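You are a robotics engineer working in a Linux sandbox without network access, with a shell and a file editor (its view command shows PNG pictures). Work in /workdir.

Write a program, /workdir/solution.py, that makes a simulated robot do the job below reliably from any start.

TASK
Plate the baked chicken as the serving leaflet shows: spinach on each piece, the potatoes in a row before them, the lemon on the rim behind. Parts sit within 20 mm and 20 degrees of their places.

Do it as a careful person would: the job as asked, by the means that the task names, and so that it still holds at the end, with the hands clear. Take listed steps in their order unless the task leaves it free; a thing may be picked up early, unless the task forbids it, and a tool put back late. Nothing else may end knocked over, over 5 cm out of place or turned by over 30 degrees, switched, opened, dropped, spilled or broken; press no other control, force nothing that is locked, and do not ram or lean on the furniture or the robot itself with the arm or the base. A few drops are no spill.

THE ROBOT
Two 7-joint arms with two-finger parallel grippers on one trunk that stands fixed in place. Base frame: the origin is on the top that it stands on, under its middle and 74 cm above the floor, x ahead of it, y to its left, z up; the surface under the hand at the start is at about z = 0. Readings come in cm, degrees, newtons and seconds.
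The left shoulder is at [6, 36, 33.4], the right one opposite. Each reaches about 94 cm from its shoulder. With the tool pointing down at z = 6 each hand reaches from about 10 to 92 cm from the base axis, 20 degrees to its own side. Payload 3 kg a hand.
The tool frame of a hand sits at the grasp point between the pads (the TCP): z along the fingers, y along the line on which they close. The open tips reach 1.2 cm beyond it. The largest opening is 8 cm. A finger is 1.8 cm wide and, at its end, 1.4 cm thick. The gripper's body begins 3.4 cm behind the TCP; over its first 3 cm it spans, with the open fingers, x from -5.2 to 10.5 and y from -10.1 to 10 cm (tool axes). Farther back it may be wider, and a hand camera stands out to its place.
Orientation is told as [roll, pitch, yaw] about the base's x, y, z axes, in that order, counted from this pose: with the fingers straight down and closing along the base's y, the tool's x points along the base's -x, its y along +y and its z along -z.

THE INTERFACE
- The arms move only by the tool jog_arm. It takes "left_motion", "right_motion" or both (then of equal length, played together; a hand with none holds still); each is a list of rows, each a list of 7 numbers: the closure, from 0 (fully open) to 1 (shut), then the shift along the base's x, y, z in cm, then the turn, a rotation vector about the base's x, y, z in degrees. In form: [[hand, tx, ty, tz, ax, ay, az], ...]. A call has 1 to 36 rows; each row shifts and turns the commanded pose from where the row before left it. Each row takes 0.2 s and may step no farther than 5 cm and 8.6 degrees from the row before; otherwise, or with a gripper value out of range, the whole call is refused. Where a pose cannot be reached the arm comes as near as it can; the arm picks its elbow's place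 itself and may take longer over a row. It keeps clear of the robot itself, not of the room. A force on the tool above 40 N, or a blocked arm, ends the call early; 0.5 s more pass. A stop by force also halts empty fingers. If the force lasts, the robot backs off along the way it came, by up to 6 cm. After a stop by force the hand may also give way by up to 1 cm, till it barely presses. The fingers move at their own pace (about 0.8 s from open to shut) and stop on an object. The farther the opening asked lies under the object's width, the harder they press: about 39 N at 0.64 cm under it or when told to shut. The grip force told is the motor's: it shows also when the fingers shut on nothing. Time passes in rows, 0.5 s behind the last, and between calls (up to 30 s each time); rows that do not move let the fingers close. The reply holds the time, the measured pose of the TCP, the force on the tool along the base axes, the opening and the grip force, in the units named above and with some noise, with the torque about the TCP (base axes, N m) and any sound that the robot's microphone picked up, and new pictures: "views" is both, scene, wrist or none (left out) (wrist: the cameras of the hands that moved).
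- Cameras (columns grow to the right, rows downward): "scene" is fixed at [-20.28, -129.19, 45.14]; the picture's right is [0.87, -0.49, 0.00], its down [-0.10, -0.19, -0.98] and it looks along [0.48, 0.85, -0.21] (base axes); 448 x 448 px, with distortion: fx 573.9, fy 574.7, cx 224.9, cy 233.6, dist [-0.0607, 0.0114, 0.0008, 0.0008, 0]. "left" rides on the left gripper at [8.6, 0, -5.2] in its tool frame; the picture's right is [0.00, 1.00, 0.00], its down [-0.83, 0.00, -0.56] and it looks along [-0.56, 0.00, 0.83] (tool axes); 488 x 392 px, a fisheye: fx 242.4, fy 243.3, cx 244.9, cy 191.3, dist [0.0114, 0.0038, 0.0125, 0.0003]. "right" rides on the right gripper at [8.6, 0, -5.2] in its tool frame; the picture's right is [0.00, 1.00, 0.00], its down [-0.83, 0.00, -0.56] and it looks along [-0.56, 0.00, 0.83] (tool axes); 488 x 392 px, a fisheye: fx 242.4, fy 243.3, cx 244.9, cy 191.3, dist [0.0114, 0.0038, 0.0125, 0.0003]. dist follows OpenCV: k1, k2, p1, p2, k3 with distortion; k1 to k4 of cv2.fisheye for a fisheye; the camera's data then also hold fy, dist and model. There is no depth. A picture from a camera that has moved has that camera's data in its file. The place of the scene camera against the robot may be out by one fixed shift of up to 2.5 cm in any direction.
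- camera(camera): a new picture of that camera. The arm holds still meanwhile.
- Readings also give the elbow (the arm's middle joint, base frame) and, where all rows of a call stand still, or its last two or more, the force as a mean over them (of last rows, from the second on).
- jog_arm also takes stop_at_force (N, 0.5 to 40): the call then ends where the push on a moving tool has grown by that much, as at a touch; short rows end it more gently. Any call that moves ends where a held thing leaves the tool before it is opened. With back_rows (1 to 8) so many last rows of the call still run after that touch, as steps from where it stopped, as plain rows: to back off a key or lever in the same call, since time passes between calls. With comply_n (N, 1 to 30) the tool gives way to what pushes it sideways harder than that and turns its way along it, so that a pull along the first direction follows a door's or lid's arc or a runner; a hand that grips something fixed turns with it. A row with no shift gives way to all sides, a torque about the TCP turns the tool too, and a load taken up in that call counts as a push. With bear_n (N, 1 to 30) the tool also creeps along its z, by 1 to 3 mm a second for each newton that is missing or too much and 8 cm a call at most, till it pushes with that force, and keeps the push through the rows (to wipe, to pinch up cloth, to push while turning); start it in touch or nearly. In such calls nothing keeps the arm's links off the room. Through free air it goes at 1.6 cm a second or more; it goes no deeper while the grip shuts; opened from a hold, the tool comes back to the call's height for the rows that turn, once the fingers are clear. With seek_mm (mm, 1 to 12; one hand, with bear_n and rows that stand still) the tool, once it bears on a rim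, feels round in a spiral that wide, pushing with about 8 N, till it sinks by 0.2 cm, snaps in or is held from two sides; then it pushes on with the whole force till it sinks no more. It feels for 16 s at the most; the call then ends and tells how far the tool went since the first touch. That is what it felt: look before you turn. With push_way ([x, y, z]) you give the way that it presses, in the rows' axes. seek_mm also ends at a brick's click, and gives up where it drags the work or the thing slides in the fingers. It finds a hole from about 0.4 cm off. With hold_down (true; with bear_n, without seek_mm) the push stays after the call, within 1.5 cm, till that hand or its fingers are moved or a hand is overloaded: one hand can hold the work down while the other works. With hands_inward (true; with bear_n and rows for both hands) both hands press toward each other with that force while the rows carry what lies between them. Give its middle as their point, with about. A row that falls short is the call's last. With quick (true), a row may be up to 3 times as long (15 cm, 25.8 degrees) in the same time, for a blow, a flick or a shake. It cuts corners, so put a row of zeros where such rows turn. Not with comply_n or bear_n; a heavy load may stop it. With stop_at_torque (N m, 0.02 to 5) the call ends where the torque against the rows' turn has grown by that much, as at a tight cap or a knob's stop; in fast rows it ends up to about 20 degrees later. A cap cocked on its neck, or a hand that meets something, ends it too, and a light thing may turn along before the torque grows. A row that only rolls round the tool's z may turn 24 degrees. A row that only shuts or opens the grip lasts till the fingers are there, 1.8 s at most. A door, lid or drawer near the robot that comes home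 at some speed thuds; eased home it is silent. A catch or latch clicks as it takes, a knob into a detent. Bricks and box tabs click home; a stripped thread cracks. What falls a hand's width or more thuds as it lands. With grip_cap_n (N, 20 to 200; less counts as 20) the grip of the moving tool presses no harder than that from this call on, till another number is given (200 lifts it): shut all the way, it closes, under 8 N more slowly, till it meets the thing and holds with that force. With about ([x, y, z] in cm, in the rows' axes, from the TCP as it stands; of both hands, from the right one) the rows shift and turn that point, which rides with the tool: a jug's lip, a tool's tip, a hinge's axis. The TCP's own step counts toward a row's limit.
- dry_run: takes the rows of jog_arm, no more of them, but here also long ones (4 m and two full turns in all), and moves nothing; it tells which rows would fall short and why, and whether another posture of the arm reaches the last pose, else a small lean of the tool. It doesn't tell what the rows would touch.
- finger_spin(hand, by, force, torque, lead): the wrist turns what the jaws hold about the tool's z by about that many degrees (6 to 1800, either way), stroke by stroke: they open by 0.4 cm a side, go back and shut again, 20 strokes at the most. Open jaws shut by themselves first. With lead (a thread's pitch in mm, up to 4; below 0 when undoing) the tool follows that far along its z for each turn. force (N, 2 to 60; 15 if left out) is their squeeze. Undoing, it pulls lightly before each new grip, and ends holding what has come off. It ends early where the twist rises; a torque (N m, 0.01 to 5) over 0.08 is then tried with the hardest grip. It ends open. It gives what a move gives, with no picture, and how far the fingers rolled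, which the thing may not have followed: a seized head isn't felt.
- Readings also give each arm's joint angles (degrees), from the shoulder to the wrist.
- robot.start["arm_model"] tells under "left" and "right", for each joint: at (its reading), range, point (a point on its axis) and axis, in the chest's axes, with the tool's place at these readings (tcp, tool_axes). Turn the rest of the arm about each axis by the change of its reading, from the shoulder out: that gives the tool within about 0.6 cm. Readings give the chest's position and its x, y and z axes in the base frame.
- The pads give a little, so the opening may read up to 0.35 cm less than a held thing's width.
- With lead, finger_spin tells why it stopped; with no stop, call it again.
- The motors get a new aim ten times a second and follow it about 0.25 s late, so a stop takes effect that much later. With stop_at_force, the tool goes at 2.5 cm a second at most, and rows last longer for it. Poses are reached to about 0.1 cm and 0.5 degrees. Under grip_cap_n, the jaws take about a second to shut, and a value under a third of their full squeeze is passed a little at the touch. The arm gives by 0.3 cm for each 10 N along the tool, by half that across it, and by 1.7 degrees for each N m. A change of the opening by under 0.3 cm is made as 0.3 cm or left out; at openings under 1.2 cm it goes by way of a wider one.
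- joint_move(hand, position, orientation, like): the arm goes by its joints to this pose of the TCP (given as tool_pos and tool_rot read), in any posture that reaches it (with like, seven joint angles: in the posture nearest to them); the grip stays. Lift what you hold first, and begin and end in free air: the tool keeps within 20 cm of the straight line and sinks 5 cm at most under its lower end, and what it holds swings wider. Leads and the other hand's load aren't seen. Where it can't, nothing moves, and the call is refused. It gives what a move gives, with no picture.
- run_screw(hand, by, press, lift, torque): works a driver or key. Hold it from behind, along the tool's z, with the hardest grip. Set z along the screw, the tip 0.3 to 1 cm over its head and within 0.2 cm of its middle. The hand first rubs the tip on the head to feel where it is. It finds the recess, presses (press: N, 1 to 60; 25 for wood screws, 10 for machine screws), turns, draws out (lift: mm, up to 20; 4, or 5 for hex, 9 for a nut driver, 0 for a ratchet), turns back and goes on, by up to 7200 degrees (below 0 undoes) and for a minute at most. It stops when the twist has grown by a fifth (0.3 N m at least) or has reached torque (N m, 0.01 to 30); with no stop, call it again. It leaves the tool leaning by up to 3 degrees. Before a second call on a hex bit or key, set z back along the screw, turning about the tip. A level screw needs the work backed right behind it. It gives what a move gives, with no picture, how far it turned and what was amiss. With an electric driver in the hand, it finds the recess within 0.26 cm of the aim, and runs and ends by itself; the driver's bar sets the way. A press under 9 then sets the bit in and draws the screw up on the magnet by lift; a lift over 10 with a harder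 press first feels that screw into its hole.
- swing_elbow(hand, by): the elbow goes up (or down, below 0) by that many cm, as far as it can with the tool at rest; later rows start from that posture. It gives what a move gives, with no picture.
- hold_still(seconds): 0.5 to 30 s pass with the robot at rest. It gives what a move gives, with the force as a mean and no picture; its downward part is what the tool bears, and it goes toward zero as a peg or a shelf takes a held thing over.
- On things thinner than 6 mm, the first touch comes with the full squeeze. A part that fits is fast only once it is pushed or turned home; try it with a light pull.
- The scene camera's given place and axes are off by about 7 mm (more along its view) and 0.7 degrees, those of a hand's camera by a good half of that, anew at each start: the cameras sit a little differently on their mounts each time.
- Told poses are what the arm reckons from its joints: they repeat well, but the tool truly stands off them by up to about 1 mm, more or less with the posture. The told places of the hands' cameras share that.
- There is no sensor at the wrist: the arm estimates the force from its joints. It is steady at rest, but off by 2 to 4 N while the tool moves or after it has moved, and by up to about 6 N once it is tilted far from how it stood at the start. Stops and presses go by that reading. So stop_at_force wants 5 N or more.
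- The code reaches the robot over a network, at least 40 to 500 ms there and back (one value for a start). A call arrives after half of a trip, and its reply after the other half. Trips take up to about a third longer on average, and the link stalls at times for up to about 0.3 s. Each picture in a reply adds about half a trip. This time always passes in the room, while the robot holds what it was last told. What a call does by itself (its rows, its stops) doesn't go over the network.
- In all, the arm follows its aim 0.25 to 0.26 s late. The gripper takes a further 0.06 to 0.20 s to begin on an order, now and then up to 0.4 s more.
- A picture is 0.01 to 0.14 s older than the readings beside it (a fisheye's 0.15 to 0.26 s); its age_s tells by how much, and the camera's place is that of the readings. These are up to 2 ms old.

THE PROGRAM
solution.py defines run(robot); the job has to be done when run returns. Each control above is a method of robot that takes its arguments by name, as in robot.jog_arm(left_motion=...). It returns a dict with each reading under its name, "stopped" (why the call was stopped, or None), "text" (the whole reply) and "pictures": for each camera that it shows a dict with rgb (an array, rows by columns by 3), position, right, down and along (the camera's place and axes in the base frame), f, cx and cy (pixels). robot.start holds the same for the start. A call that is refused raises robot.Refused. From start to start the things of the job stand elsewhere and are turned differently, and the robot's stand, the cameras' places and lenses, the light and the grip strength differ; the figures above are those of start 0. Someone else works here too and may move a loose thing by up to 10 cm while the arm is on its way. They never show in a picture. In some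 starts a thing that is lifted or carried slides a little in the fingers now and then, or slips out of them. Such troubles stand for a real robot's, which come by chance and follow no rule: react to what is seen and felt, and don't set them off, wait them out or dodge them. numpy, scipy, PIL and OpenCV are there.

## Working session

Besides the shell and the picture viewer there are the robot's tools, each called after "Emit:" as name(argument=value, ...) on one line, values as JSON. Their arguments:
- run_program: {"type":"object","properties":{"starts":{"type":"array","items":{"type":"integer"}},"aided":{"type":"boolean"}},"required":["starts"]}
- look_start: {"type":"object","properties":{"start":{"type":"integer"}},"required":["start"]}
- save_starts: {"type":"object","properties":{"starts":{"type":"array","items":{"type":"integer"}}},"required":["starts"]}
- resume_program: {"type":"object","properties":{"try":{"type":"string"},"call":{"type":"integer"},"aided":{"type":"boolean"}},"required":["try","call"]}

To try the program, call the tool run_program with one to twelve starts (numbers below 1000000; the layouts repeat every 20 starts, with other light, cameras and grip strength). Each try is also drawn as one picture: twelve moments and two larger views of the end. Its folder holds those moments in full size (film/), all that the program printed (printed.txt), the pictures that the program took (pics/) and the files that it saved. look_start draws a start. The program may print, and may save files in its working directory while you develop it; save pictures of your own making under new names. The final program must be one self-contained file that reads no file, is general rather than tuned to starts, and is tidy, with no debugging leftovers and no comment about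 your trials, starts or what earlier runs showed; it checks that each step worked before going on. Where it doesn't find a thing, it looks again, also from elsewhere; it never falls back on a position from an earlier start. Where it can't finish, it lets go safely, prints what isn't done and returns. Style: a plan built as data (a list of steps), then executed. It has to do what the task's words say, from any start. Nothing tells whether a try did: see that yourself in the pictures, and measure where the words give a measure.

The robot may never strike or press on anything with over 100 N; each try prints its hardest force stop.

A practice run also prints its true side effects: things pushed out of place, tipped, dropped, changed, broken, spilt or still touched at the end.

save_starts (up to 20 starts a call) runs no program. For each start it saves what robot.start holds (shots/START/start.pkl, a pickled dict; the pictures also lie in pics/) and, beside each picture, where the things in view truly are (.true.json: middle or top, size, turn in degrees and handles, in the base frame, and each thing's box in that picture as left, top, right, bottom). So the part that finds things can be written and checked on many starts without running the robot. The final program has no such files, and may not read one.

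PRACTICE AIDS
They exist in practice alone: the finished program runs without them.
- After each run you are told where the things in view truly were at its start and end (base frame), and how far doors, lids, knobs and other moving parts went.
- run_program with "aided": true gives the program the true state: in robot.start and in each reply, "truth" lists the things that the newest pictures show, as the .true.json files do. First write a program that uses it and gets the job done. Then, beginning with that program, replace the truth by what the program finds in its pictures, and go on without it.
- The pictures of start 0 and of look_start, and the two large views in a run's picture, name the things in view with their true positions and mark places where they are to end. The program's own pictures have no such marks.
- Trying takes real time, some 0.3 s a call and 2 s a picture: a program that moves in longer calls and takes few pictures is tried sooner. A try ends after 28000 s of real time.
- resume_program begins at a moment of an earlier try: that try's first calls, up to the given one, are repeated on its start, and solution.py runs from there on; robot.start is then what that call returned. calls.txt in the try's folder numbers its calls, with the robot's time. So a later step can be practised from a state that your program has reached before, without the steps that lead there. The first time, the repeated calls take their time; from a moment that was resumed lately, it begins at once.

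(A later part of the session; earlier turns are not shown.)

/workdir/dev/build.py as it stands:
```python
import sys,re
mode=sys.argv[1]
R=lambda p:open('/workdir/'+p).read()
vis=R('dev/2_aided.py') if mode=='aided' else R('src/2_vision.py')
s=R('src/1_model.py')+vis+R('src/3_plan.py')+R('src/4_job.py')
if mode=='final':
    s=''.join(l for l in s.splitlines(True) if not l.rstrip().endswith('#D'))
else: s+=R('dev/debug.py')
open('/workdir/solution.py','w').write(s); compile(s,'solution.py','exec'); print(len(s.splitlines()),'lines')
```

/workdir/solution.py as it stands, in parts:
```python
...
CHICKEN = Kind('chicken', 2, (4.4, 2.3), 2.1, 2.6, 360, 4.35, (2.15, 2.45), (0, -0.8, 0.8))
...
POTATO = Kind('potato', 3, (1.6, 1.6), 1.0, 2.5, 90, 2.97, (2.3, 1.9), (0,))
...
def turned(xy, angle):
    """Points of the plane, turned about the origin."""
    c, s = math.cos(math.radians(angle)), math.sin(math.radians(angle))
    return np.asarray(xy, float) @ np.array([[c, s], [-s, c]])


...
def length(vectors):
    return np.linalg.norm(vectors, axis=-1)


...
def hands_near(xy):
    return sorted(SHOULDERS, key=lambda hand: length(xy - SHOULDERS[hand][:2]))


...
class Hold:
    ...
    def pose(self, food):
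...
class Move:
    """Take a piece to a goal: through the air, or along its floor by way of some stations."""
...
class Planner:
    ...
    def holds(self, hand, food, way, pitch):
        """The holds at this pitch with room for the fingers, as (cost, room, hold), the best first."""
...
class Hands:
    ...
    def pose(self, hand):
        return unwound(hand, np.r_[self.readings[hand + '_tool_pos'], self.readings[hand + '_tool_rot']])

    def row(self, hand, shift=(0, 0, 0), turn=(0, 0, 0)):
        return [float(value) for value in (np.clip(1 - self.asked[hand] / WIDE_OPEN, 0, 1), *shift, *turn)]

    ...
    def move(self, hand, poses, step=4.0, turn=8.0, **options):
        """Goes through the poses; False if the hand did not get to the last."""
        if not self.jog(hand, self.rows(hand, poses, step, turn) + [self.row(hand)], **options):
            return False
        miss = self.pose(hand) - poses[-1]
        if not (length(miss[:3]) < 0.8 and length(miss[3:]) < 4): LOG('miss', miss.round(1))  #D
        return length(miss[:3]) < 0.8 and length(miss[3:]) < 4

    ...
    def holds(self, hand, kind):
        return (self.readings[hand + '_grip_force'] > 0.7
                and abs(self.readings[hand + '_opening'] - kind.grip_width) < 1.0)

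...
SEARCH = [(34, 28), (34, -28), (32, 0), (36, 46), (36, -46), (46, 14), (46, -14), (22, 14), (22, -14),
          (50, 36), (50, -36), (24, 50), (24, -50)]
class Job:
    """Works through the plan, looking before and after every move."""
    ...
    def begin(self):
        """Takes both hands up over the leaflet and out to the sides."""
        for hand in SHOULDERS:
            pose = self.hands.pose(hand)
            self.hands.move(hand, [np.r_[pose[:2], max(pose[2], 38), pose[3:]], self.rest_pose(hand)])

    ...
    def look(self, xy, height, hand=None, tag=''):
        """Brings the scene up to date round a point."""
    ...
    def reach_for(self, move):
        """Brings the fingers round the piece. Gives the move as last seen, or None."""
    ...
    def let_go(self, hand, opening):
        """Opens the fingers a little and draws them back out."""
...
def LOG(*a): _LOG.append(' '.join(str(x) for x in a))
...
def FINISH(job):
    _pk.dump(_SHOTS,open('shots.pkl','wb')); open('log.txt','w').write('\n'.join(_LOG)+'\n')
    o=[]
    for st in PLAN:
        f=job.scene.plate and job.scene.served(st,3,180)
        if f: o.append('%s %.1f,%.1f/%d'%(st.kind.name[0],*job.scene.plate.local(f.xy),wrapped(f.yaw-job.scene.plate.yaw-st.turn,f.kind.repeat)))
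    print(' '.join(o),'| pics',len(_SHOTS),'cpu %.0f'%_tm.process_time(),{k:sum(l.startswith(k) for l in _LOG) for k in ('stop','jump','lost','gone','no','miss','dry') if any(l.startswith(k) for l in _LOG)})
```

```bash
cd /workdir; cat > dev/exp_grip2.py <<'E'
def run(robot):
    job=Job(robot); job.begin(); job.look(SEARCH[2],36,'right'); job.look(SEARCH[1],33); job.look(SEARCH[0],33); H=job.hands
    rng=np.random.default_rng(1)
    def call(h,ws,shift=0):
        rows=[]
        for k,w in enumerate(ws):
            H.asked[h]=w; rows.append(H.row(h,(0,0,shift*(-1)**k)))
        t=H.readings['time']
        H.readings=robot.jog_arm(**{h+'_motion':rows})
        st=H.readings['stopped']
        return '%.2f/%.1f%s(%.1f)'%(H.readings[h+'_opening'],H.readings[h+'_grip_force'],'H'+st[15:16] if st else '',H.readings['time']-t)
    def still(h):
        H.readings=robot.hold_still(seconds=1)
        return '%.2f/%.1f%s'%(H.readings[h+'_opening'],H.readings[h+'_grip_force'],'H' if H.readings['stopped'] else '')
    n=0
    for rep in range(4):
     for kind in (POTATO,CHICKEN):
      for f in sorted([f for f in job.scene.foods if f.kind is kind],key=lambda f:f.xy[1]):
        h=hands_near(f.xy)[0]
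        f=[g for g in job.scene.foods if g.kind is kind and length(g.xy-f.xy)<1.5]
        if not f: continue
        f=f[0]
        c=[q for p in (0,10,20) for q in job.planner.holds(h,f,'pinch',p) if q[1]>.4]
        if not c: continue
        for k in range(2):
            hold=c[rng.integers(min(len(c),6))][2]; w=kind.grip_width
            mv=job.reach_for(Move(f,f,hold))
            if mv is None: job.let_go(h,hold.opening); break
            f=mv.food
            H.move(h,[hold.pose(f)+[*rng.uniform(-.15,.15,2),0,0,0,rng.uniform(-5,5)]])
            s='ABCD'[n%4]; n+=1; o=[call(h,[w+.45]*3)]
            if s=='A': o+=[call(h,[w]*3)]
            if s=='B': o+=[call(h,[w],.02)]
            if s=='C': o+=[call(h,[w])]
            if s=='D': o+=[call(h,list(np.linspace(w+.45,w,7)[1:])+[w]*2,.02)]
            o+=[still(h),call(h,[w]*2,.02)]
            LOG('T',s,kind.name[0],hold.pitch,hold.turn,hold.height,*o)
            job.let_go(h,hold.opening)
     n+=1
    FINISH(job)
E
python3 dev/build.py aided; cat dev/exp_grip2.py >> solution.py
```

```text
870 lines
```

Emit:
run_program(starts=[47,44], aided=true)

```text
start 47: the program ran to its end; ended at 813 s after 538 calls; force stops 0; side effects: none; picture: runs/023_start47/film.png
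truly, at the start (base frame, cm): flowered serving plate middle [32.8, -7.3, 1.1], turned -81.0 degrees; baked chicken piece middle [32.4, 24.8, 1.7], turned -7.0 degrees; creamed spinach clump middle [47.3, 26.9, 1.3], turned 30.0 degrees; baked chicken piece middle [32.3, 17.3, 1.7], turned 7.0 degrees; creamed spinach clump middle [44.8, 14.5, 1.3], turned 145.0 degrees; roast potato middle [29.3, -31.6, 1.7], turned -90.0 degrees; roast potato middle [31.9, -38.6, 1.7], turned -50.0 degrees; roast potato middle [36.3, -32.1, 1.7], turned -10.0 degrees; lemon wedge middle [45.0, -36.2, 1.3], turned -54.0 degrees; serving leaflet middle [63.2, -5.4, 13.3], turned -89.0 degrees; steel tray middle [36.3, -35.1, 0.6], turned -90.0 degrees; small foil-lined pan middle [37.3, 21.5, 1.8], turned -90.0 degrees
truly, at the end (base frame, cm): flowered serving plate middle [32.8, -7.3, 1.1], turned -81.0 degrees; baked chicken piece middle [32.4, 25.2, 1.7], turned -7.0 degrees; creamed spinach clump middle [47.3, 26.9, 1.3], turned 30.0 degrees; baked chicken piece middle [32.3, 17.3, 1.7], turned 7.0 degrees; creamed spinach clump middle [44.8, 14.5, 1.3], turned 145.0 degrees; roast potato middle [29.4, -31.6, 1.7], turned -89.0 degrees; roast potato middle [31.9, -38.7, 1.7], turned -50.0 degrees; roast potato middle [36.2, -31.9, 1.7], turned -10.0 degrees; lemon wedge middle [45.0, -36.2, 1.3], turned -54.0 degrees; small foil-lined pan middle [37.3, 21.5, 1.8], turned -90.0 degrees; serving leaflet middle [63.2, -5.4, 13.3], turned -89.0 degrees
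 | pics 43 cpu 3 {}

start 44: the program ran to its end; ended at 540 s after 358 calls; force stops 0; side effects: none; picture: runs/023_start44/film.png
truly, at the start (base frame, cm): flowered serving plate middle [31.5, -2.3, 1.1], turned -91.0 degrees; baked chicken piece middle [27.0, 30.5, 1.7], turned -7.0 degrees; creamed spinach clump middle [42.1, 30.8, 1.3], turned -41.0 degrees; baked chicken piece middle [27.0, 22.1, 1.7], turned 7.0 degrees; creamed spinach clump middle [42.1, 19.8, 1.3], turned 7.0 degrees; roast potato middle [22.7, -28.6, 1.7], turned -79.0 degrees; roast potato middle [28.3, -34.9, 1.7], turned -28.0 degrees; roast potato middle [30.1, -27.2, 1.7], turned 12.0 degrees; lemon wedge middle [37.3, -23.1, 1.3], turned 9.0 degrees; serving leaflet middle [57.8, -3.0, 13.3], turned -90.0 degrees; small foil-lined pan middle [32.0, 26.3, 1.8], turned -90.0 degrees; steel tray middle [31.2, -30.0, 0.6], turned -68.0 degrees
truly, at the end (base frame, cm): flowered serving plate middle [31.5, -2.3, 1.1], turned -91.0 degrees; baked chicken piece middle [27.0, 30.3, 1.7], turned -6.0 degrees; creamed spinach clump middle [42.1, 30.8, 1.3], turned -41.0 degrees; baked chicken piece middle [27.1, 22.0, 1.7], turned 7.0 degrees; creamed spinach clump middle [42.1, 19.8, 1.3], turned 7.0 degrees; roast potato middle [22.7, -28.6, 1.7], turned -79.0 degrees; roast potato middle [32.8, -32.4, 1.7], turned -23.0 degrees; roast potato middle [30.2, -27.6, 1.7], turned 11.0 degrees; lemon wedge middle [37.3, -23.1, 1.3], turned 9.0 degrees; small foil-lined pan middle [32.0, 26.3, 1.8], turned -90.0 degrees; serving leaflet middle [57.8, -3.0, 13.3], turned -90.0 degrees
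 | pics 32 cpu 2 {'gone': 4}
```

```bash
cd /workdir; for d in runs/023*; do echo $d; grep '^T' $d/log.txt; done
```

```text
runs/023_start44
T A p 20 0 2.3 3.41/0.1(1.4) 2.99/0.0(1.5) 2.99/0.0 2.99/0.1(1.0)
T B p 10 0 2.3 3.41/0.0(1.6) 2.99/4.5(1.0) 2.99/4.7 2.99/4.4(1.1)
T C p 10 0 1.9 3.41/0.1(1.4) 2.70/18.9H1(1.4) 2.70/19.3 2.70/19.1(1.1)
T D c 20 0 2.45 4.81/0.0(1.5) 4.45/4.5(2.2) 4.45/4.3 4.45/4.6(1.0)
T A c 20 0 2.15 4.76/0.0(1.4) 4.47/3.9(1.2) 4.47/3.9 4.47/3.8(1.1)
T B c 20 0 2.45 4.78/0.0(1.4) 4.42/9.9(1.4) 4.47/4.1 4.47/4.0(1.1)
T C c 20 0 2.15 4.76/0.0(1.6) 4.50/4.3(1.0) 4.50/3.5 4.50/3.2(1.0)
T A p 20 0 2.3 3.41/0.1(1.4) 2.89/4.0(1.6) 2.89/4.2 2.89/4.1(1.0)
T B p 10 0 1.9 3.38/0.0(1.4) 2.89/4.8(1.0) 2.89/4.7 2.89/4.3(1.0)
T C c 20 0 2.45 4.81/0.1(1.4) 4.45/3.8(1.0) 4.45/3.9 4.45/3.9(1.0)
T D c 20 0 2.15 4.86/0.1(1.4) 4.50/5.1(2.2) 4.50/5.8 4.50/5.3(1.0)
T A c 20 0 2.15 4.81/0.0(1.9) 4.47/4.2(1.4) 4.47/4.6 4.47/4.6(1.2)
T B c 20 0 2.45 4.76/0.1(1.4) 4.50/3.1(1.0) 4.50/3.9 4.50/3.2(1.0)
T D p 20 0 1.9 3.38/0.0(1.5) 3.09/0.1(2.2) 3.09/0.1 3.09/0.0(1.0)
T A p 20 0 1.9 3.38/0.1(1.4) 2.89/4.7(1.8) 2.89/4.7 2.89/4.5(1.0)
T B c 20 0 2.15 4.78/0.3(1.5) 4.47/5.1(1.2) 4.47/5.3 4.47/5.5(1.0)
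T C c 20 0 2.45 4.76/0.0(1.4) 4.50/3.4(1.0) 4.47/5.0 4.47/4.2(1.0)
T D c 20 0 2.45 4.76/0.0(1.4) 4.42/4.8(2.3) 4.42/5.3 4.42/5.0(1.0)
T A c 20 0 2.15 4.81/0.1(1.4) 4.47/4.2(1.4) 4.47/4.1 4.47/3.9(1.0)
T C p 20 0 1.9 3.38/0.1(1.4) 2.91/4.7(1.2) 2.91/4.8 2.91/4.3(1.0)
T D p 10 0 1.9 3.41/0.1(1.4) 3.09/0.0(2.2) 3.09/0.1 3.09/0.2(1.0)
T A c 20 0 2.45 4.78/0.0(1.4) 4.19/21.7H3(1.6) 4.19/21.7 4.19/21.7(1.0)
T B c 20 0 2.15 4.78/0.0(1.4) 4.21/21.7H1(1.6) 4.21/21.9 4.21/21.7(1.0)
T C c 20 0 2.45 4.81/0.0(1.5) 4.45/5.2(1.2) 4.45/5.3 4.45/4.8(1.0)
T D c 20 0 2.45 4.84/0.0(1.4) 4.47/3.9(2.2) 4.47/4.6 4.47/4.2(1.1)
runs/023_start47
T A p 20 0 2.3 3.40/0.1(1.4) 2.81/20.1H3(1.5) 3.05/3.1 3.05/3.1(1.0)
T B p 20 90 1.9 3.46/0.0(1.4) 3.08/2.7(0.9) 3.08/3.1 3.08/3.5(1.0)
T C p 0 90 2.3 3.40/0.1(1.6) 3.00/8.7(1.0) 2.83/20.2 2.83/19.5H1(0.5)
T D p 0 0 1.9 3.43/0.0(1.3) 3.05/4.5(2.2) 3.05/3.9 3.05/3.7(0.9)
T A p 20 90 2.3 3.46/0.2(1.4) 3.08/3.0(1.3) 3.08/2.4 3.08/2.5(1.0)
T B p 20 90 2.3 3.38/0.1(1.4) 3.08/3.3(1.0) 3.08/2.6 3.08/2.9(1.0)
T C c 0 0 2.15 4.81/0.1(1.3) 4.51/4.4(1.0) 4.51/4.9 4.51/4.8(1.0)
T D c 0 0 2.45 4.81/0.0(1.3) 4.48/4.7(2.2) 4.48/5.0 4.48/4.4(0.9)
T A c 10 0 2.15 4.78/0.0(1.4) 4.51/2.7(1.3) 4.51/4.0 4.51/3.4(1.0)
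T B c 10 0 2.15 4.81/0.1(1.3) 4.46/5.2(1.2) 4.46/5.0 4.46/4.5(0.9)
T D p 20 0 1.9 3.40/0.0(1.4) 3.05/4.7(2.1) 3.05/4.3 3.05/4.4(1.0)
T A p 20 0 1.9 3.46/0.0(1.3) 3.08/3.0(1.4) 3.08/3.3 3.08/3.0(0.9)
T B p 0 90 2.3 3.40/0.1(1.3) 2.83/20.0H1(1.5) 2.83/20.3 2.83/19.9(1.0)
T C p 0 180 2.3 3.43/0.0(1.4) 3.05/2.9(0.7) 3.05/3.5 3.05/3.3(0.9)
T D p 20 90 1.9 3.46/0.0(1.4) 3.00/1.6H6(1.6) 3.08/2.9 3.08/3.0(1.0)
T A p 20 90 1.9 3.38/0.0(1.5) 3.10/2.9(1.4) 3.10/2.7 3.10/3.3(1.0)
T B c 0 0 2.45 4.75/0.0(1.5) 4.51/3.0(0.8) 4.51/3.5 4.51/3.1(0.9)
T C c 0 0 2.45 4.81/0.0(1.3) 4.46/4.3(1.2) 4.46/4.8 4.46/5.1(1.0)
T D c 10 0 2.45 4.75/0.1(1.4) 4.48/4.1(2.3) 4.48/4.0 4.48/4.0(0.9)
T A c 10 0 2.15 4.78/0.0(1.4) 4.46/4.7(1.4) 4.46/5.0 4.46/4.9(1.0)
T C p 20 0 1.9 3.40/0.1(1.4) 3.05/4.5(1.2) 3.05/4.6 3.05/4.9(1.0)
T D p 20 90 2.3 3.46/0.0(1.4) 3.05/3.1H7(1.6) 3.08/3.7 3.08/3.3(1.0)
T A p 0 0 1.9 3.48/0.0(1.4) 3.10/3.4(1.4) 3.10/2.8 3.10/3.3(1.0)
T B p 0 180 1.9 3.40/0.1(1.3) 3.05/4.8(0.8) 2.83/20.3 2.83/20.3H1(0.4)
T C p 20 90 1.9 3.43/0.0(1.4) 3.08/3.3(0.9) 3.08/4.0 3.08/3.4(1.0)
T D p 20 90 1.9 3.38/0.1(1.6) 3.08/4.3(2.2) 3.08/4.2 3.08/4.3(1.0)
T A c 0 0 2.45 4.75/0.1(1.4) 4.51/3.5(1.3) 4.51/3.7 4.51/3.4(0.9)
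T B c 0 0 2.45 4.81/0.1(1.4) 4.48/3.8(1.0) 4.48/3.9 4.48/4.2(1.0)
T C c 10 0 2.15 4.78/0.0(1.2) 4.48/5.0(1.0) 4.48/4.6 4.48/4.9(1.0)
T D c 10 0 2.15 4.78/0.0(1.3) 4.48/4.3(2.4) 4.48/4.1 4.48/4.6(1.0)
T B p 20 0 2.3 3.38/0.0(1.4) 3.08/2.5(1.0) 3.08/2.4 3.08/2.3(1.0)
T C p 20 0 2.3 3.38/0.0(1.4) 2.83/20.2H1(1.5) 2.83/20.3 2.83/20.4(0.9)
T D p 0 180 1.9 3.43/0.1(1.5) 3.08/3.5(7.2) 3.08/3.0 3.08/3.1(1.0)
T A p 0 90 2.3 3.38/0.1(1.5) 3.08/3.2(1.4) 3.08/2.3 3.08/2.9(0.9)
T B p 20 90 1.9 3.40/0.0(1.4) 2.94/22.2H1(1.7) 3.08/3.8 3.08/3.8(0.9)
T C p 20 90 2.3 3.38/0.1(1.4) 3.08/3.0(1.0) 3.08/2.5 3.08/3.0(1.0)
T D c 0 0 2.15 4.78/0.1(1.5) 4.48/4.1(2.2) 4.48/3.8 4.48/4.5(0.9)
T A c 0 0 2.15 4.78/0.2(1.3) 4.51/5.2(1.4) 4.51/5.4 4.51/5.7(0.9)
T B c 10 0 2.45 4.81/0.0(1.4) 4.48/3.8(0.9) 4.48/4.1 4.48/4.4(1.0)
T C c 10 0 2.45 4.78/0.0(1.3) 4.46/4.7(1.0) 4.46/5.8 4.46/4.6(0.9)
```

```bash
cd /workdir; for d in runs/017* runs/018* runs/019* runs/020*; do echo "== $d"; cut -c1-700 $d/printed.txt | head -12; done
```

```text
== runs/017_start20
Traceback (most recent call last):
  File "solution.py", line 884, in run
    hold=job.planner.holds(h,f,'pinch',0)[0][2]; H.asked[h]=4.6; p=hold.pose(f)
         ~~~~~~~~~~~~~~~~~~~~~~~~~~~~~~~~^^^
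IndexError: list index out of range
== runs/017_start33
A trem 3.02/3 3.15/0 3.17/0 3.01/2S 2.99/3 2.93/4 3.02/2 3.05/4 2.76/21S 3.01/3S 3.02/2 3.01/2S 2.95/5 3.02/2
B zero 2.76/21S 3.16/0 3.01/2 3.02/2 2.99/3 3.02/1 3.00/2 3.02/5 3.15/0 3.01/2S 3.02/2 2.94/4 3.02/2 3.01/2S
C st zero 2.74/20 3.02/2 3.04/2 2.94/5 3.04/1 2.93/5 3.04/1 3.08/3 3.02/3 2.74/21 2.94/5 3.02/2 2.94/4 3.04/2
D st trem 2.95/4 2.95/5 2.94/4 3.06/0 2.93/5 3.02/2 2.93/4 3.07/3 2.75/21 3.06/1 2.94/4 2.93/4 2.74/21 2.95/4
E tiny 3.15/0 3.05/0 3.02/3 3.01/2 3.01/2 3.02/1 2.93/5 3.04/4 3.02/2 3.17/0 3.04/2 3.01/2 3.02/2 2.94/5
== runs/018_start33
None 0 0.35 +5,+0 +5,+0 +5,+0 +5,+0 +5,+0 +5,+0 +5,+0 t 1.2
None 0 0.5 +0,+0 +0,+0 +0,+0 +0,+0 +0,+0 +0,+0 +0,+0 t 1.4
None 0 0.7 +0,+0 +0,+0 +0,+0 +0,+0 +0,+0 +0,+0 +0,+0 t 1.4
None 0 1.0 +0,+0 +0,+0 +0,+0 +0,+0 +0,+0 +0,+0 +0,+0 t 1.4
None 0 1.6 +0,+0 +0,+0 +0,+0 +0,+0 +0,+0 +0,+0 +0,+0 t 1.4
None 0.02 0.35 +5,+0 +5,+0 +5,+0 +5,+0 +5,+0 +5,+0 +5,+0 t 1.2
None 0.02 0.5 +0,+0 +0,+0 +0,+0 +0,+0 +0,+0 +0,+0 +0,+0 t 1.4
None 0.02 0.7 +0,+0 +0,+0 +0,+0 +0,+0 +0,+0 +0,+0 +0,+0 t 1.4
None 0.02 1.0 +0,+0 +0,+0 +0,+0 +0,+0 +0,+0 +0,+0 +0,+0 t 1.4
None 0.02 1.6 +0,+0 +0,+0 +0,+0 +0,+0 +0,+0 +0,+0 +0,+0 t 1.4
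20 0 0.35 +5,+0 +5,+0 +5,+0 +5,+0 +5,+0 +5,+0 +5,+0 t 1.2
20 0 0.5 +0,+0 +0,+0 +0,+0 +0,+0 +0,+0 +0,+0 +0,+0 t 1.4
== runs/019_start20
3.05 A trem 3.06/2S 2.96/5 2.98/6 2.96/6 3.09/2 2.96/5 2.96/5
3.05 B zero 2.90/8 2.91/8 2.99/5 2.91/8 3.06/3S 2.96/6 2.96/5
3.05 C st zero 3.07/2 3.07/2 2.98/5 3.07/3 2.91/9 2.91/8 2.96/5
3.05 D st trem 2.96/6 2.98/6 2.96/5 2.96/6 3.07/2 3.07/3 2.96/5
3.0 A trem 3.04/3 2.96/0 2.96/0 2.96/0 2.96/0 2.96/0 2.96/0
3.0 B zero 2.69/2S 2.96/0 2.96/0 2.96/0 2.96/0 2.96/0 2.96/0
3.0 C st zero 2.96/0 2.96/0 2.96/0 2.96/0 2.96/0 2.96/0 2.96/0
3.0 D st trem 2.96/0 2.96/0 2.96/0 2.96/0 2.96/0 2.96/0 2.96/0
2.95 A trem 3.04/3 3.02/4 3.02/4 3.02/4 3.02/4 3.02/4 3.02/4
2.95 B zero 3.02/4 3.02/4 3.02/4 3.02/4 3.02/4 3.02/4 3.02/4
2.95 C st zero 3.02/4 3.02/4 3.02/4 3.02/4 3.02/4 3.02/4 3.02/4
2.95 D st trem 3.02/4 3.02/4 3.02/5 3.02/4 3.02/4 3.02/4 3.02/4
== runs/019_start33
3.05 A trem 3.08/2 2.97/4 2.99/5 2.97/4 2.98/4 2.97/4 2.98/4
3.05 B zero 3.10/7 2.98/5 2.98/4 2.98/4 2.98/5 2.99/4 2.98/5
3.05 C st zero 2.98/5 2.98/4 2.98/4 2.98/4 2.99/4 2.98/4 2.97/4
3.05 D st trem 2.99/4 2.98/5 2.97/4 2.98/4 2.98/4 2.99/4 2.98/5
3.0 A trem 3.07/2 3.08/3 3.07/2 3.07/3 3.07/3 3.07/2 3.07/3
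3.0 B zero 3.07/3 3.08/3 3.07/3 3.07/3 3.07/3 3.07/3 3.07/3
3.0 C st zero 3.07/3 3.07/2 3.07/2 3.07/3 3.07/3 3.08/3 3.07/3
3.0 D st trem 3.08/3 3.07/3 3.08/3 3.07/3 3.07/3 3.07/3 3.06/3
2.95 A trem 2.76/21S 3.00/3 3.00/3 3.00/3 2.74/21S 3.00/3 3.00/3
2.95 B zero 2.74/22S 3.01/3 2.74/21S 3.01/3 3.02/2 2.74/21S 3.00/3
2.95 C st zero 3.02/2 3.00/3 3.02/2 3.00/3 3.00/2 3.02/2 3.00/3
2.95 D st trem 3.01/3 3.00/3 3.01/2 3.00/3 3.00/3 3.01/3 3.00/2
== runs/020_start20
c 10 | 4.55: 4.45/4.8 4.56/0.6 4.58/1.8 | 4.50: 4.52/2.7 4.17/27.4S 4.51/0.1 | 4.45: 4.46/2.0 4.49/1.4 4.36/6.5 | 4.40: 4.36/6.5 4.42/3.2 4.34/6.6 | 4.35: 4.42/3.1 4.41/3.3 4.39/3.8
c 10 | 4.55: 4.55/2.0 4.58/1.1 4.58/1.1 | 4.50: 4.52/2.0 4.41/5.9 4.38/9.2 | 4.45: 4.42/6.3S 4.50/3.2 4.49/3.8 | 4.40: 4.49/3.8 4.47/4.4 4.47/4.1 | 4.35: 4.49/4.8 4.47/4.0 4.47/4.7
s 0 | 3.50: 3.51/1.7 3.54/1.3 3.41/6.0 | 3.45: 3.48/2.8 3.38/5.6S 3.38/5.2 | 3.40: 3.46/3.3 3.45/3.3 3.35/0.1 | 3.35: 3.35/0.0 3.35/0.1 3.35/0.1 | 3.30: 3.28/1.2 3.30/1.1 3.31/0.9
p 0 | 3.10: 3.13/1.2 2.98/4.7 3.12/1.4 | 3.05: 3.08/2.9 2.96/5.5 2.98/5.6 | 3.00: 3.06/2.9 3.04/3.8 2.96/5.7 | 2.95: 3.04/3.1 3.02/3.9 3.02/4.3
p 10 | 3.10: 2.98/4.6 3.11/1.7 2.99/5.6 | 3.05: 2.96/6.1 2.98/5.4 2.98/5.7 | 3.00: 3.06/2.5 2.96/5.5 3.06/3.1 | 2.95: 3.03/3.6 3.03/4.4 3.02/4.1
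== runs/020_start38
c 10 | 4.55: 4.45/5.4 4.59/0.0 4.59/0.5 | 4.50: 4.54/2.2 4.23/26.0 4.45/6.2 | 4.45: 4.51/2.4 4.51/2.8 4.51/3.4 | 4.40: 4.51/3.8 4.48/3.6 4.48/3.5 | 4.35: 4.48/3.2 4.42/3.3S 4.48/4.5
c 10 | 4.55: 4.59/0.9 4.59/0.1 4.45/4.7 | 4.50: 4.51/1.9 4.45/6.2 4.23/26.8 | 4.45: 4.51/2.3 4.51/3.3 4.51/3.6 | 4.40: 4.48/3.5 4.51/3.6 4.51/3.9 | 4.35: 4.51/4.1 4.45/5.5 4.48/4.4
s 0 | 3.50: 3.50/0.4 3.50/0.7 3.50/0.0 | 3.45: 3.44/1.6 3.47/1.0 3.47/0.5 | 3.40: 3.42/2.1 3.42/0.1 3.42/0.0 | 3.35: 3.33/0.1 3.33/0.1 3.33/0.1 | 3.30: 3.19/5.5 3.33/0.6 3.33/0.0
s 0 | 3.50: 3.47/0.0 3.50/0.3 3.50/0.8 | 3.45: 3.44/1.3 3.47/0.5 3.50/0.6 | 3.40: 3.44/1.9 3.33/5.4 3.33/5.5 | 3.35: 3.39/2.7 3.39/0.1 3.25/5.2 | 3.30: 3.33/2.5 3.28/8.8 3.33/1.6
p 0 | 3.10: 3.14/0.9 3.00/5.4 3.14/1.3 | 3.05: 3.08/2.2 3.00/5.3 3.02/0.3 | 3.00: 3.05/0.9 3.05/0.2 3.00/1.2 | 2.95: 2.86/4.7 2.97/1.2 3.00/1.1
p 10 | 3.10: 3.11/1.5 3.00/4.8 3.14/1.1 | 3.05: 3.11/2.2 3.00/5.2 3.05/0.1 | 3.00: 2.97/0.6 2.97/0.4 2.97/0.1 | 2.95: 2.97/0.1 2.97/0.0 2.97/0.0
```

```bash
cd /workdir; cat > dev/exp_grip2.py <<'E'
def run(robot):
    job=Job(robot); job.begin(); job.look(SEARCH[2],36,'right'); job.look(SEARCH[1],33); job.look(SEARCH[0],33); H=job.hands
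    rng=np.random.default_rng(1)
    def call(h,ws,shift=0):
        rows=[]
        for k,w in enumerate(ws):
            H.asked[h]=w; rows.append(H.row(h,(0,0,shift*(-1)**k)))
        H.readings=robot.jog_arm(**{h+'_motion':rows})
        return (H.readings[h+'_opening'],H.readings[h+'_grip_force'],int(bool(H.readings['stopped'])))
    for rep in range(4):
     for kind in (POTATO,):
      for f in sorted([f for f in job.scene.foods if f.kind is kind],key=lambda f:f.xy[1]):
        h=hands_near(f.xy)[0]
        f=[g for g in job.scene.foods if g.kind is kind and length(g.xy-f.xy)<1.5]
        if not f: continue
        f=f[0]
        c=[q for p in (0,10,20) for q in job.planner.holds(h,f,'pinch',p) if q[1]>.4]
        if not c: continue
        hold=c[rng.integers(min(len(c),6))][2]
        mv=job.reach_for(Move(f,f,hold))
        if mv is None: job.let_go(h,hold.opening); break
        f=mv.food
        for w in rng.permutation(np.tile([3.2,3.15,3.1,3.05,3.0,2.95,2.9,2.85,2.8,2.7],3)):
            H.asked[h]=3.9; dy=rng.uniform(-.15,.15); da=rng.uniform(-5,5); st=rng.choice([.45,.8])
            H.move(h,[hold.pose(f)+[*turned([0,dy],hold.pose(f)[5]),0,0,0,da]])
            if st<.5: call(h,[w+st])
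            a=call(h,[w]*5)
            LOG('T',round(f.xy[1]),hold.pitch,hold.height,w,st,'%.2f %.1f'%(dy,da),*a)
        job.let_go(h,3.9)
    FINISH(job)
E
python3 dev/build.py aided; cat dev/exp_grip2.py >> solution.py
```

```text
870 lines
```

Emit:
run_program(starts=[47], aided=true)

```text
start 47: the program ran to its end; ended at 1297 s after 928 calls; force stops 0; side effects: none; picture: runs/024_start47/film.png
truly, at the start (base frame, cm): flowered serving plate middle [32.8, -7.3, 1.1], turned -81.0 degrees; baked chicken piece middle [32.4, 24.8, 1.7], turned -7.0 degrees; creamed spinach clump middle [47.3, 26.9, 1.3], turned 30.0 degrees; baked chicken piece middle [32.3, 17.3, 1.7], turned 7.0 degrees; creamed spinach clump middle [44.8, 14.5, 1.3], turned 145.0 degrees; roast potato middle [29.3, -31.6, 1.7], turned -90.0 degrees; roast potato middle [31.9, -38.6, 1.7], turned -50.0 degrees; roast potato middle [36.3, -32.1, 1.7], turned -10.0 degrees; lemon wedge middle [45.0, -36.2, 1.3], turned -54.0 degrees; serving leaflet middle [63.2, -5.4, 13.3], turned -89.0 degrees; steel tray middle [36.3, -35.1, 0.6], turned -90.0 degrees; small foil-lined pan middle [37.3, 21.5, 1.8], turned -90.0 degrees
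truly, at the end (base frame, cm): flowered serving plate middle [32.8, -7.3, 1.1], turned -81.0 degrees; baked chicken piece middle [32.4, 24.8, 1.7], turned -7.0 degrees; creamed spinach clump middle [47.3, 26.9, 1.3], turned 30.0 degrees; baked chicken piece middle [32.3, 17.3, 1.7], turned 7.0 degrees; creamed spinach clump middle [44.8, 14.5, 1.3], turned 145.0 degrees; roast potato middle [29.3, -31.6, 1.7], turned -107.0 degrees; roast potato middle [31.5, -38.7, 1.7], turned -61.0 degrees; roast potato middle [36.5, -32.2, 1.7], turned 3.0 degrees; lemon wedge middle [45.0, -36.2, 1.3], turned -54.0 degrees; steel tray middle [36.3, -35.1, 0.6], turned -90.0 degrees; serving leaflet middle [63.2, -5.4, 13.3], turned -89.0 degrees; steel tray middle [37.3, -37.5, -28.0], turned -90.0 degrees; red cherry tomato middle [33.9, -44.7, -26.9], turned -90.0 degrees; yellow cherry tomato middle [40.6, -44.7, -26.9], turned -90.0 degrees; red cherry tomato middle [27.2, -44.7, -26.9], turned -90.0 degrees; yellow cherry tomato middle [47.3, -44.7, -26.9], turned -90.0 degrees
 | pics 14 cpu 3 {'no': 1}
```

```bash
cd /workdir; python3 - <<'E'
import numpy as np,glob
for d in sorted(glob.glob('runs/024*')):
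    A=np.array([[float(x) for x in l.split()[1:]] for l in open(d+'/log.txt') if l.startswith('T')])
    for w in sorted(set(A[:,3]))[::-1]:
        for st in (.45,.8):
            B=A[(A[:,3]==w)&(A[:,4]==st)]; B=B[np.argsort(B[:,8])]
            print(w,st,' '.join('%.2f/%.0f%s'%(b[7],b[8],'H'*int(b[9])) for b in B))
E
```

```text
3.2 0.45 3.19/0 3.24/0 3.24/0 3.21/0 3.16/0 3.19/0 3.21/0 3.24/0 3.24/0 3.19/0 3.21/0 3.21/0 3.24/0 3.24/0 3.19/0 3.19/1
3.2 0.8 3.21/0 3.24/0 3.24/0 3.24/0 3.24/0 3.24/0 3.19/0 3.21/0 3.24/0 3.24/0 3.21/0 3.24/0 3.24/0 3.16/0 3.19/0 3.16/0 3.19/1
3.15 0.45 3.21/0 3.19/0 3.19/0 3.13/0 3.16/0 3.19/0 3.19/0 3.16/0 3.16/0 3.19/0 3.16/0 3.16/0 3.16/1 3.19/1 3.19/1 3.16/1
3.15 0.8 3.21/0 3.19/0 3.19/0 3.16/0 3.16/0 3.16/0 3.19/0 3.16/1 3.16/1 3.16/1 3.16/1 3.16/1 3.16/1 3.16/1 3.16/1 3.16/1 3.16/1
3.1 0.45 3.13/1 3.16/1 3.16/1 3.13/1 3.13/1 3.10/1 3.13/2 3.10/2 3.13/2 3.13/2 3.05/4 3.05/4 3.05/5 3.05/5 3.02/5 2.86/17 2.83/18 2.86/18 2.83/18
3.1 0.8 3.13/1 3.13/1 3.13/1 3.13/1 3.10/1 3.05/4 3.05/4 3.05/4 3.05/4 3.05/4 2.86/18 2.86/18 2.86/18 2.86/19
3.05 0.45 3.10/1 3.10/2 3.13/2 3.13/2 3.13/2 3.13/2 3.13/2 3.10/2 3.10/2 3.13/2 3.13/2 3.10/2 3.10/2 2.83/18 2.86/18H 2.83/18 2.86/18H
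3.05 0.8 3.10/2 3.10/2 3.13/2 3.08/2 3.10/2 3.13/2 3.13/2 3.10/2 3.10/2 3.13/2 3.10/2 3.05/4H 2.83/18 2.83/18H 2.86/19H 2.86/20H
3.0 0.45 3.08/2 3.08/2 3.08/2 3.08/2 3.08/3 3.10/3 3.08/3 3.08/3 3.10/3 2.83/19H 2.83/19H 2.83/19H 2.86/19H 2.83/19H 2.83/19H 2.83/20H 2.83/20H 2.83/20H 2.86/20H 2.86/20H
3.0 0.8 3.08/2 3.08/2 3.08/2 3.08/2 3.08/2 3.10/3 2.83/18H 2.83/19H 2.81/19H 2.83/19H 2.83/19H 2.83/19H 2.83/19H
2.95 0.45 2.97/2H 2.97/2H 3.08/2 3.00/2H 3.08/3 3.08/3 3.08/3 3.08/3 3.08/3 3.05/3H 3.08/4 3.08/4 3.05/4 3.08/4 3.02/4 2.83/20H 2.83/21H 2.86/21H
2.95 0.8 3.05/3 3.08/3 3.08/3 3.05/3H 3.05/3 3.05/3H 3.08/3 3.05/3 3.05/3 3.08/4 3.08/4 3.08/4 3.02/4 3.02/5 3.05/6
2.9 0.45 3.05/3 3.05/3 3.05/4 3.08/4 3.05/4 3.05/4 3.05/4 3.02/4 3.05/4 3.05/4 3.05/4 3.05/5 3.02/5 3.02/5 3.02/5 3.00/5 3.02/6
2.9 0.8 3.08/3 3.05/3 3.05/4 3.05/4 3.05/4 3.05/4 3.05/4 3.05/4 3.02/4 3.02/5 3.05/5 3.05/5 3.02/5 3.02/5 3.00/5 3.02/5
2.85 0.45 3.02/4 3.02/4 3.02/4 3.02/4 3.02/4 3.00/4 3.02/4 3.02/5 3.00/5 3.02/5 3.00/5 3.02/5 3.02/6 3.00/7 3.00/7
2.85 0.8 3.02/4 3.02/4 3.05/4 3.02/5 3.02/5 3.02/5 3.00/5 3.02/5 3.00/5 3.02/6 3.02/6 3.00/6 3.00/6 3.02/6 3.00/6 3.00/6 3.00/6 3.00/7
2.8 0.45 2.97/6 3.00/6 2.97/6 3.00/6 3.00/6 3.00/6 2.97/6 3.02/6 2.97/6 2.97/7 2.97/7 2.97/7 2.97/7 2.97/7 2.97/8 3.00/8 2.97/8
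2.8 0.8 3.00/5 3.00/5 3.00/6 3.00/6 3.02/6 2.97/6 3.02/6 3.00/6 2.97/6 3.00/6 2.97/7 2.97/7 3.00/7 2.97/7 3.00/7 2.97/8
2.7 0.45 2.94/7 2.94/8 2.94/8 2.97/8 2.94/8 2.97/8 2.94/9 2.94/9 2.94/10 2.94/10 2.94/10 2.97/10
2.7 0.8 2.94/8 2.94/8 2.94/8 2.94/8 2.94/8 2.94/8 2.97/8 2.97/8 2.94/8 2.94/9 2.94/9 2.94/9 2.94/9 2.94/9 2.94/9 2.94/9 2.94/9 2.97/9 2.97/9 2.97/10 2.97/10
```

```bash
cd /workdir; cat dev/lem.py dev/exp_lemon.py; for d in runs/012* runs/013* runs/014* runs/015* runs/021*; do echo "== $d"; cut -c1-200 $d/printed.txt | head -24; done
```

```text
H='right'
def ask(b,w,n=6,dz=0.02,**kw):
    b.grip[H]=float(np.clip(1-w/8,0,1))
    b.last=b.r.jog_arm(**{H+'_motion':[[b.grip[H],0,0,dz*(-1)**i,0,0,0] for i in range(n)]},**kw)
    return '%.2f/%.0f/z%.2f/%.0f'%(b.last[H+'_opening'],b.last[H+'_grip_force'],b.last[H+'_tool_pos'][2],b.last[H+'_contact_force'][2])
def axes(t):
    a=np.radians(t['yaw']); return np.array([np.cos(a),np.sin(a)]),np.array([-np.sin(a),np.cos(a)])
def lemon(b,tag='pre'):
    b.T=b.snap(H,tag)['truth']; L=[t for t in b.T if 'lemon' in t['name']]
    return L[0] if L else None
def near(y,m=180,c=0): return (y-c+m/2)%m-m/2+c
def recentre(b,goal,yaw):
    for k in range(3):
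        b.go(H,[*goal,12],orient(),grip=.5); t=lemon(b); c=np.array(t['centre'][:2]); e,u=axes(t)
        d=near(yaw-t['yaw'],360)
        if np.hypot(*(c-goal))<1.5 and abs(d)<25: return t
        d=np.clip(d,-90,90); y=near(t['yaw'],180,-d/2); c=c+.25*u
        b.go(H,[*c,5],orient(0,0,y)); b.go(H,[*c,2.45],orient(0,0,y),step=1); ask(b,1.55)
        b.go(H,[*goal,2.45],orient(0,0,y+d),step=.8); ask(b,3.5); b.go(H,[*goal,6],orient(0,0,y+d))
    b.go(H,[*goal,12],orient()); return lemon(b)
def trial(b,goal,dy,z,off,w0,ws,tilt=0,side=0,bear=0,yaw=None,along=0,hold=3):
    t=recentre(b,goal,(-90 if dy>45 else 0) if yaw is None else yaw); e,u=axes(t); c=np.array(t['centre'][:2])+off*u+along*e
    r=Rot.from_rotvec(-np.radians(tilt)*np.array([*e,0]))*Rot.from_rotvec(np.radians(side)*np.array([*u,0]))*orient(0,0,near(t['yaw']+dy))
    b.go(H,[*c,5],r,grip=1-w0/8,grip_cap_n=20); b.go(H,[*c,z+1],r); b.go(H,[*c,z],r,step=.25,stop_at_force=7)
    z=b.last[H+'_tool_pos'][2]; kw={}
    if bear: kw=dict(bear_n=bear); ask(b,w0,5,0,**kw)
    out=[(w,ask(b,w,6,0 if bear else .02,**kw)) for w in ws]
    b.snap(H,'held'); b.go(H,[*c,z+2.5],r,step=.5); ok=not b.last['stopped']; b.last=b.r.hold_still(seconds=hold); q=lemon(b,'lift')
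    print('T dy',dy,'z %.2f'%z,'off',off,'tilt',tilt,side,'bear',bear,out,'-> %.2f/%.0f'%(b.last[H+'_opening'],b.last[H+'_grip_force']),q and (round(q['centre'][2],1),near(q['yaw']-t['yaw'],360),q['tilt']),'HELD' if q and q['centre'][2]>2.5 else '')
    if b.last[H+'_grip_force']>.5: b.go(H,[*c,z+.2],r,step=.5,stop_at_force=6)
    ask(b,w0); b.go(H,[*c,8],r)
def setup(b):
    b.go('left',[42,32,32],orient()); b.go(H,[42,-30,32],orient()); T=b.snap(H,'a')['truth']
    pl=np.array([t for t in T if 'plate' in t['name']][0]['centre'][:2])
    t=max([t for t in T if 'potato' in t['name']],key=lambda t:t['centre'][0]); c=t['centre'][:2]; r=orient(0,0,near(t['yaw'],90))
    b.go(H,[*c,8],r,grip=.45,grip_cap_n=20); b.go(H,[*c,2.4],r,step=2); ask(b,2.9); b.go(H,[*c,8],r); b.go(H,[*pl,8],r); b.go(H,[*pl,2.7],r,step=2); ask(b,4.4); b.go(H,[*pl,12],r)
    return np.array([t for t in T if 'tray' in t['name']][0]['centre'][:2])+[3.5,0]

def run(robot):
    job=Job(robot); job.begin(); job.look(SEARCH[2],36,'right'); job.look(SEARCH[1],33); H=job.hands; h='right'; sc=job.scene
    for st in PLAN[4:7]: job.serve(st)
    mid=sc.vessels[TRAY].world([2,0]); res={}
    def lemon():
        job.look(mid,20,h); return [f for f in sc.foods if f.kind is LEMON][0]
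    def centre(f):
        for k in range(3):
            if length(f.xy-mid)<3.2: break
            d=mid-f.xy; want=math.degrees(math.atan2(d[1],d[0]))-90; turn=wrapped(want-f.yaw,180)
            c=[q for p in (0,10) for q in job.planner.holds(h,f,'cage',p) if abs(q[2].pose(f)[5]+turn-50)<120]
            m=job.reach_for(Move(f,replace(f,xy=mid,yaw=f.yaw+turn),c[0][2],(replace(f,xy=f.xy+.3*d,yaw=f.yaw+turn*.7),)))
            if m: job.slide(m)
            job.let_go(h,3.2); f=lemon()
        return f
    for rep in range(2):
      for bear,w in VARIANTS:
        f=centre(lemon()); c=sorted(job.planner.holds(h,f,'pinch',0),key=lambda q:abs(q[2].pose(f)[5]-60))
        if not c: continue
        m=job.reach_for(Move(f,f,c[0][2]))
        if not m: continue
        H.set_opening(h,2.9); H.set_opening(h,2.9,5,bear_n=bear); z=H.pose(h)[2]
        H.set_opening(h,w,6,bear_n=bear,**(dict(grip_cap_n=20) if w<2 else dict(grip_cap_n=200)))
        g=lambda:'%.2f/%.0f'%(H.readings[h+'_opening'],H.readings[h+'_grip_force'])
        o='z%.2f '%z+g(); p=H.pose(h); p[2]+=1.3; t0=H.readings['time']
        ok=H.move(h,[p],.6) and H.holds(h,LEMON); o+='>'+g(); q=p.copy(); q[:2]=mid; sg=1 if p[5]<60 else -1
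        for k in range(3):
            ok=ok and H.move(h,[q+[3.5,0,0,-6,0,60*sg],q+[-3.5,0,0,0,0,0]],2.5,7) and H.holds(h,LEMON)
        o+=' OK' if ok else ' lost@%.0fs'%(H.readings['time']-t0)
        if ok: H.move(h,[q-[0,0,1.1,0,0,0]],.5)
        H.set_opening(h,3.2,grip_cap_n=200); job.let_go(h,3.2); res.setdefault((bear,w),[]).append(o)
    for k,v in res.items(): print(*k,'|',' | '.join(v))
    open('log.txt','w').write('\n'.join(_LOG)+'\n')
VARIANTS=[(5,2.2),(10,2.25),(10,2.1),(10,1.7),(16,2.2),(16,1.7),(22,1.7)]
== runs/012_start2
left 32.3 40.7 ['ok', 'ok', 'ok', 'ok', 'ok', 'ok']
Traceback (most recent call last):
  File "solution.py", line 49, in run
    test(b,'left',[(32.3,40.7),(31,36),(33,25)])
    ~~~~^^^^^^^^^^^^^^^^^^^^^^^^^^^^^^^^^^^^^^^^
  File "solution.py", line 41, in test
    r=lean(h,(x,y))*orient(0,0,yaw)
      ~~~~^^^^^^^^^
  File "solution.py", line 27, in lean
    v=np.array(xy)-[6,36 if h=='left' else -36]; d=np.hypot(*v); v/=d
                                                                 ^^^^
numpy._core._exceptions._UFuncOutputCastingError: Cannot cast ufunc 'divide' output from dtype('float64') to dtype('int64') with casting rule 'same_kind'
== runs/013_start2
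left 32.3 40.7 ['ok', 'ok', 'ok', 'ok', 'ok', 'ok']
left 31 36 ['ok', 'ok', 'ok', 'ok', 'ok', 'ok']
left 33 25 ['ok', 'ok', 'ok', 'ok', 'ok', 'ok']
park [42.03, -64.0, 48.08] [-32.7, -18.8, -4.4, 116.8, -1.3, 82.0, 1.2]
left 23.5 -34.6 ['arm 8.8', 'arm 6.7', 'arm 4.8', 'arm 6.7', 'arm 4.8', 'arm 4.4']
left 22.7 -28.6 ['arm 4.1', 'body 1.6', 'body 2.7', 'body 1.9', 'ok', 'ok']
left 28.1 -40.5 ['arm 9.5', 'arm 4.8', 'arm 3.4', 'arm 3.4', 'arm 3.6', 'arm 3.4']
left 27.3 -35.7 ['arm 7.2', 'arm 3.6', 'arm 2.4', 'arm 2.4', 'arm 2.4', 'arm 2.2']
left 32.3 -40.7 ['arm 1.2', 'ok', 'ok', 'ok', 'ok', 'ok']
park [36.04, -52.01, 61.94] [-28.6, -31.9, 0.3, 106.7, 0.2, 105.1, -0.2]
left 23.5 -34.6 ['arm 8.8', 'arm 6.4', 'arm 4.8', 'arm 6.4', 'arm 3.6', 'arm 3.3']
left 22.7 -28.6 ['arm 4.1', 'body 1.6', 'body 2.7', 'body 1.9', 'ok', 'ok']
left 28.1 -40.5 ['arm 8.3', 'arm 2.2', 'arm 1.0', 'arm 1.2', 'ok', 'ok']
left 27.3 -35.7 ['arm 7.0', 'arm 2.4', 'arm 1.0', 'arm 1.2', 'arm 1.0', 'arm 1.1']
left 32.3 -40.7 ['ok', 'ok', 'ok', 'ok', 'ok', 'ok']
park [-13.88, -72.07, 41.99] [-74.9, -34.1, -35.8, 131.9, -19.3, 77.4, 17.7]
left 23.5 -34.6 ['arm 7.2', 'arm 5.1', 'arm 3.6', 'arm 5.4', 'arm 3.6', 'arm 5.0']
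left 22.7 -28.6 ['body 2.7', 'arm 1.6', 'body 2.7', 'arm 1.9', 'arm 1.5', 'arm 1.5']
left 28.1 -40.5 ['arm 9.5', 'arm 6.0', 'arm 6.0', 'arm 6.0', 'arm 4.7', 'arm 4.7']
left 27.3 -35.7 ['arm 7.0', 'arm 4.8', 'arm 4.8', 'arm 4.8', 'arm 2.4', 'arm 2.2']
left 32.3 -40.7 ['arm 5.9', 'arm 1.0', 'arm 1.2', 'arm 1.2', 'ok', 'ok']
== runs/014_start3
17 0 ['joint 4 a 9.9', 'body 8.0', 'body 5.3', 'ok', 'ok']
17 25 ['joint 4 a 9.9', 'body 8.4', 'body 6.0', 'body 1.4', 'ok']
17 45 ['joint 4 a 9.8', 'body 8.5', 'body 6.8', 'body 4.2', 'ok']
17 -45 ['joint 4 a 9.8', 'joint 4 a 8.2', 'body 6.0', 'body 1.3', 'ok']
20 0 ['joint 4 a 6.6', 'body 3.9', 'ok', 'ok', 'ok']
20 25 ['joint 4 a 6.6', 'body 4.2', 'ok', 'ok', 'ok']
20 45 ['joint 4 a 6.6', 'body 4.8', 'body 2.2', 'ok', 'ok']
20 -45 ['joint 4 a 6.6', 'joint 4 a 4.4', 'body 0.7', 'ok', 'ok']
23 0 ['joint 4 a 3.2', 'ok', 'ok', 'ok', 'ok']
23 25 ['joint 4 a 3.2', 'ok', 'ok', 'ok', 'ok']
23 45 ['body 3.2', 'ok', 'ok', 'ok', 'ok']
23 -45 ['body 3.1', 'ok', 'ok', 'ok', 'ok']
23 18 0 [28.98, -36.01, 6.04] [0.1, 17.7, 0.0] [1.3, -1.9, -1.4, 173.6, 0.1, 26.0, -0.2] None
  back [34.07, -35.97, 8.99] [1.3, -3.2, -1.3, 165.4, 0.1, 35.6, 0.0]
20 26 0 [25.93, -36.02, 5.96] [0.1, 25.9, -0.2] [1.2, -1.7, -1.3, 173.3, 0.1, 34.2, -0.1] None
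  back [34.06, -35.96, 8.99] [1.3, 0.8, -1.2, 159.7, 0.0, 45.6, -0.3]
17 34 0 [22.94, -36.0, 5.9] [0.2, 34.1, 0.0] [1.1, -0.1, -1.2, 172.8, 0.2, 41.4, -0.3] None
  back [34.05, -36.04, 9.02] [1.1, 5.3, -1.2, 154.1, 0.2, 54.8, -0.1]
17 26 0 [22.95, -36.04, 6.0] [0.1, 26.1, 0.3] [109.9, 34.9, -84.6, 173.8, 57.9, 52.4, -38.4] None
  back [34.02, -35.98, 9.11] [94.1, 38.8, -83.0, 156.3, 46.3, 61.9, -34.9]
17 26 25 [22.98, -36.15, 5.99] [-0.1, 26.2, 25.0] [120.0, 48.4, -78.7, 173.8, 65.2, 57.8, -57.9] None
  back [34.03, -35.89, 8.99] [102.6, 53.1, -81.9, 156.8, 52.9, 64.5, -58.9]
17 26 -25 [22.9, -36.07, 6.1] [0.0, 25.8, -25.0] [105.9, 50.6, -83.3, 173.0, 73.7, 71.2, -31.4] None
  back [34.12, -36.06, 9.0] [90.9, 53.0, -84.3, 155.0, 62.6, 77.5, -27.0]
== runs/015_start13
[36.05, 9.92, 20.02] [0.0, 0.0, 0.0] [35.99, -15.96, 32.01]
[36.05, 5.98, 19.98] [0.1, -0.1, -90.1] [35.99, -15.95, 32.01]
[36.04, 2.03, 26.96] [-54.8, -89.9, -35.4] [35.99, -15.95, 32.01]
== runs/021_start28
5 2.2 | z1.64 2.28/6>2.28/4 OK | z1.61 2.24/4>2.24/4 OK
10 2.25 | z1.67 2.28/4>2.28/3 OK | z1.57 2.32/3>2.28/2 OK
10 2.1 | z1.66 2.24/8>2.17/4 OK | z1.58 2.24/7>2.20/6 OK
10 1.7 | z1.66 1.90/13>1.86/12 OK | z1.56 2.09/17>2.05/16 OK
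16 2.2 | z1.65 2.24/0>2.17/0 lost@2s | z1.57 2.32/6>2.24/3 OK
16 1.7 | z1.59 2.05/17>1.86/14 OK | z1.59 2.05/18>1.75/5 lost@1s
22 1.7 | z1.59 1.79/7>1.60/0 lost@1s | z1.59 2.13/17>1.82/6 OK
== runs/021_start38
5 2.2 | z1.66 2.02/28>2.02/28 OK | z1.60 2.24/3>2.24/2 OK
10 2.25 | z1.63 2.30/0>2.30/1 lost@2s | z1.61 2.27/3>2.27/2 lost@1s
10 2.1 | z1.63 2.24/6>2.21/5 lost@13s | z1.59 2.27/5>2.21/4 lost@14s
10 1.7 | z1.60 2.04/14>1.82/7 lost@1s | z1.60 2.07/15>2.04/15 lost@15s
16 2.2 | z1.62 2.35/4>2.18/0 lost@2s | z1.62 2.27/5>2.24/3 OK
16 1.7 | z1.60 2.10/15>2.07/14 lost@11s | z1.61 2.10/16>2.04/14 OK
22 1.7 | z1.60 2.07/15>1.93/10 OK | z1.59 2.10/16>1.88/7 lost@1s
```

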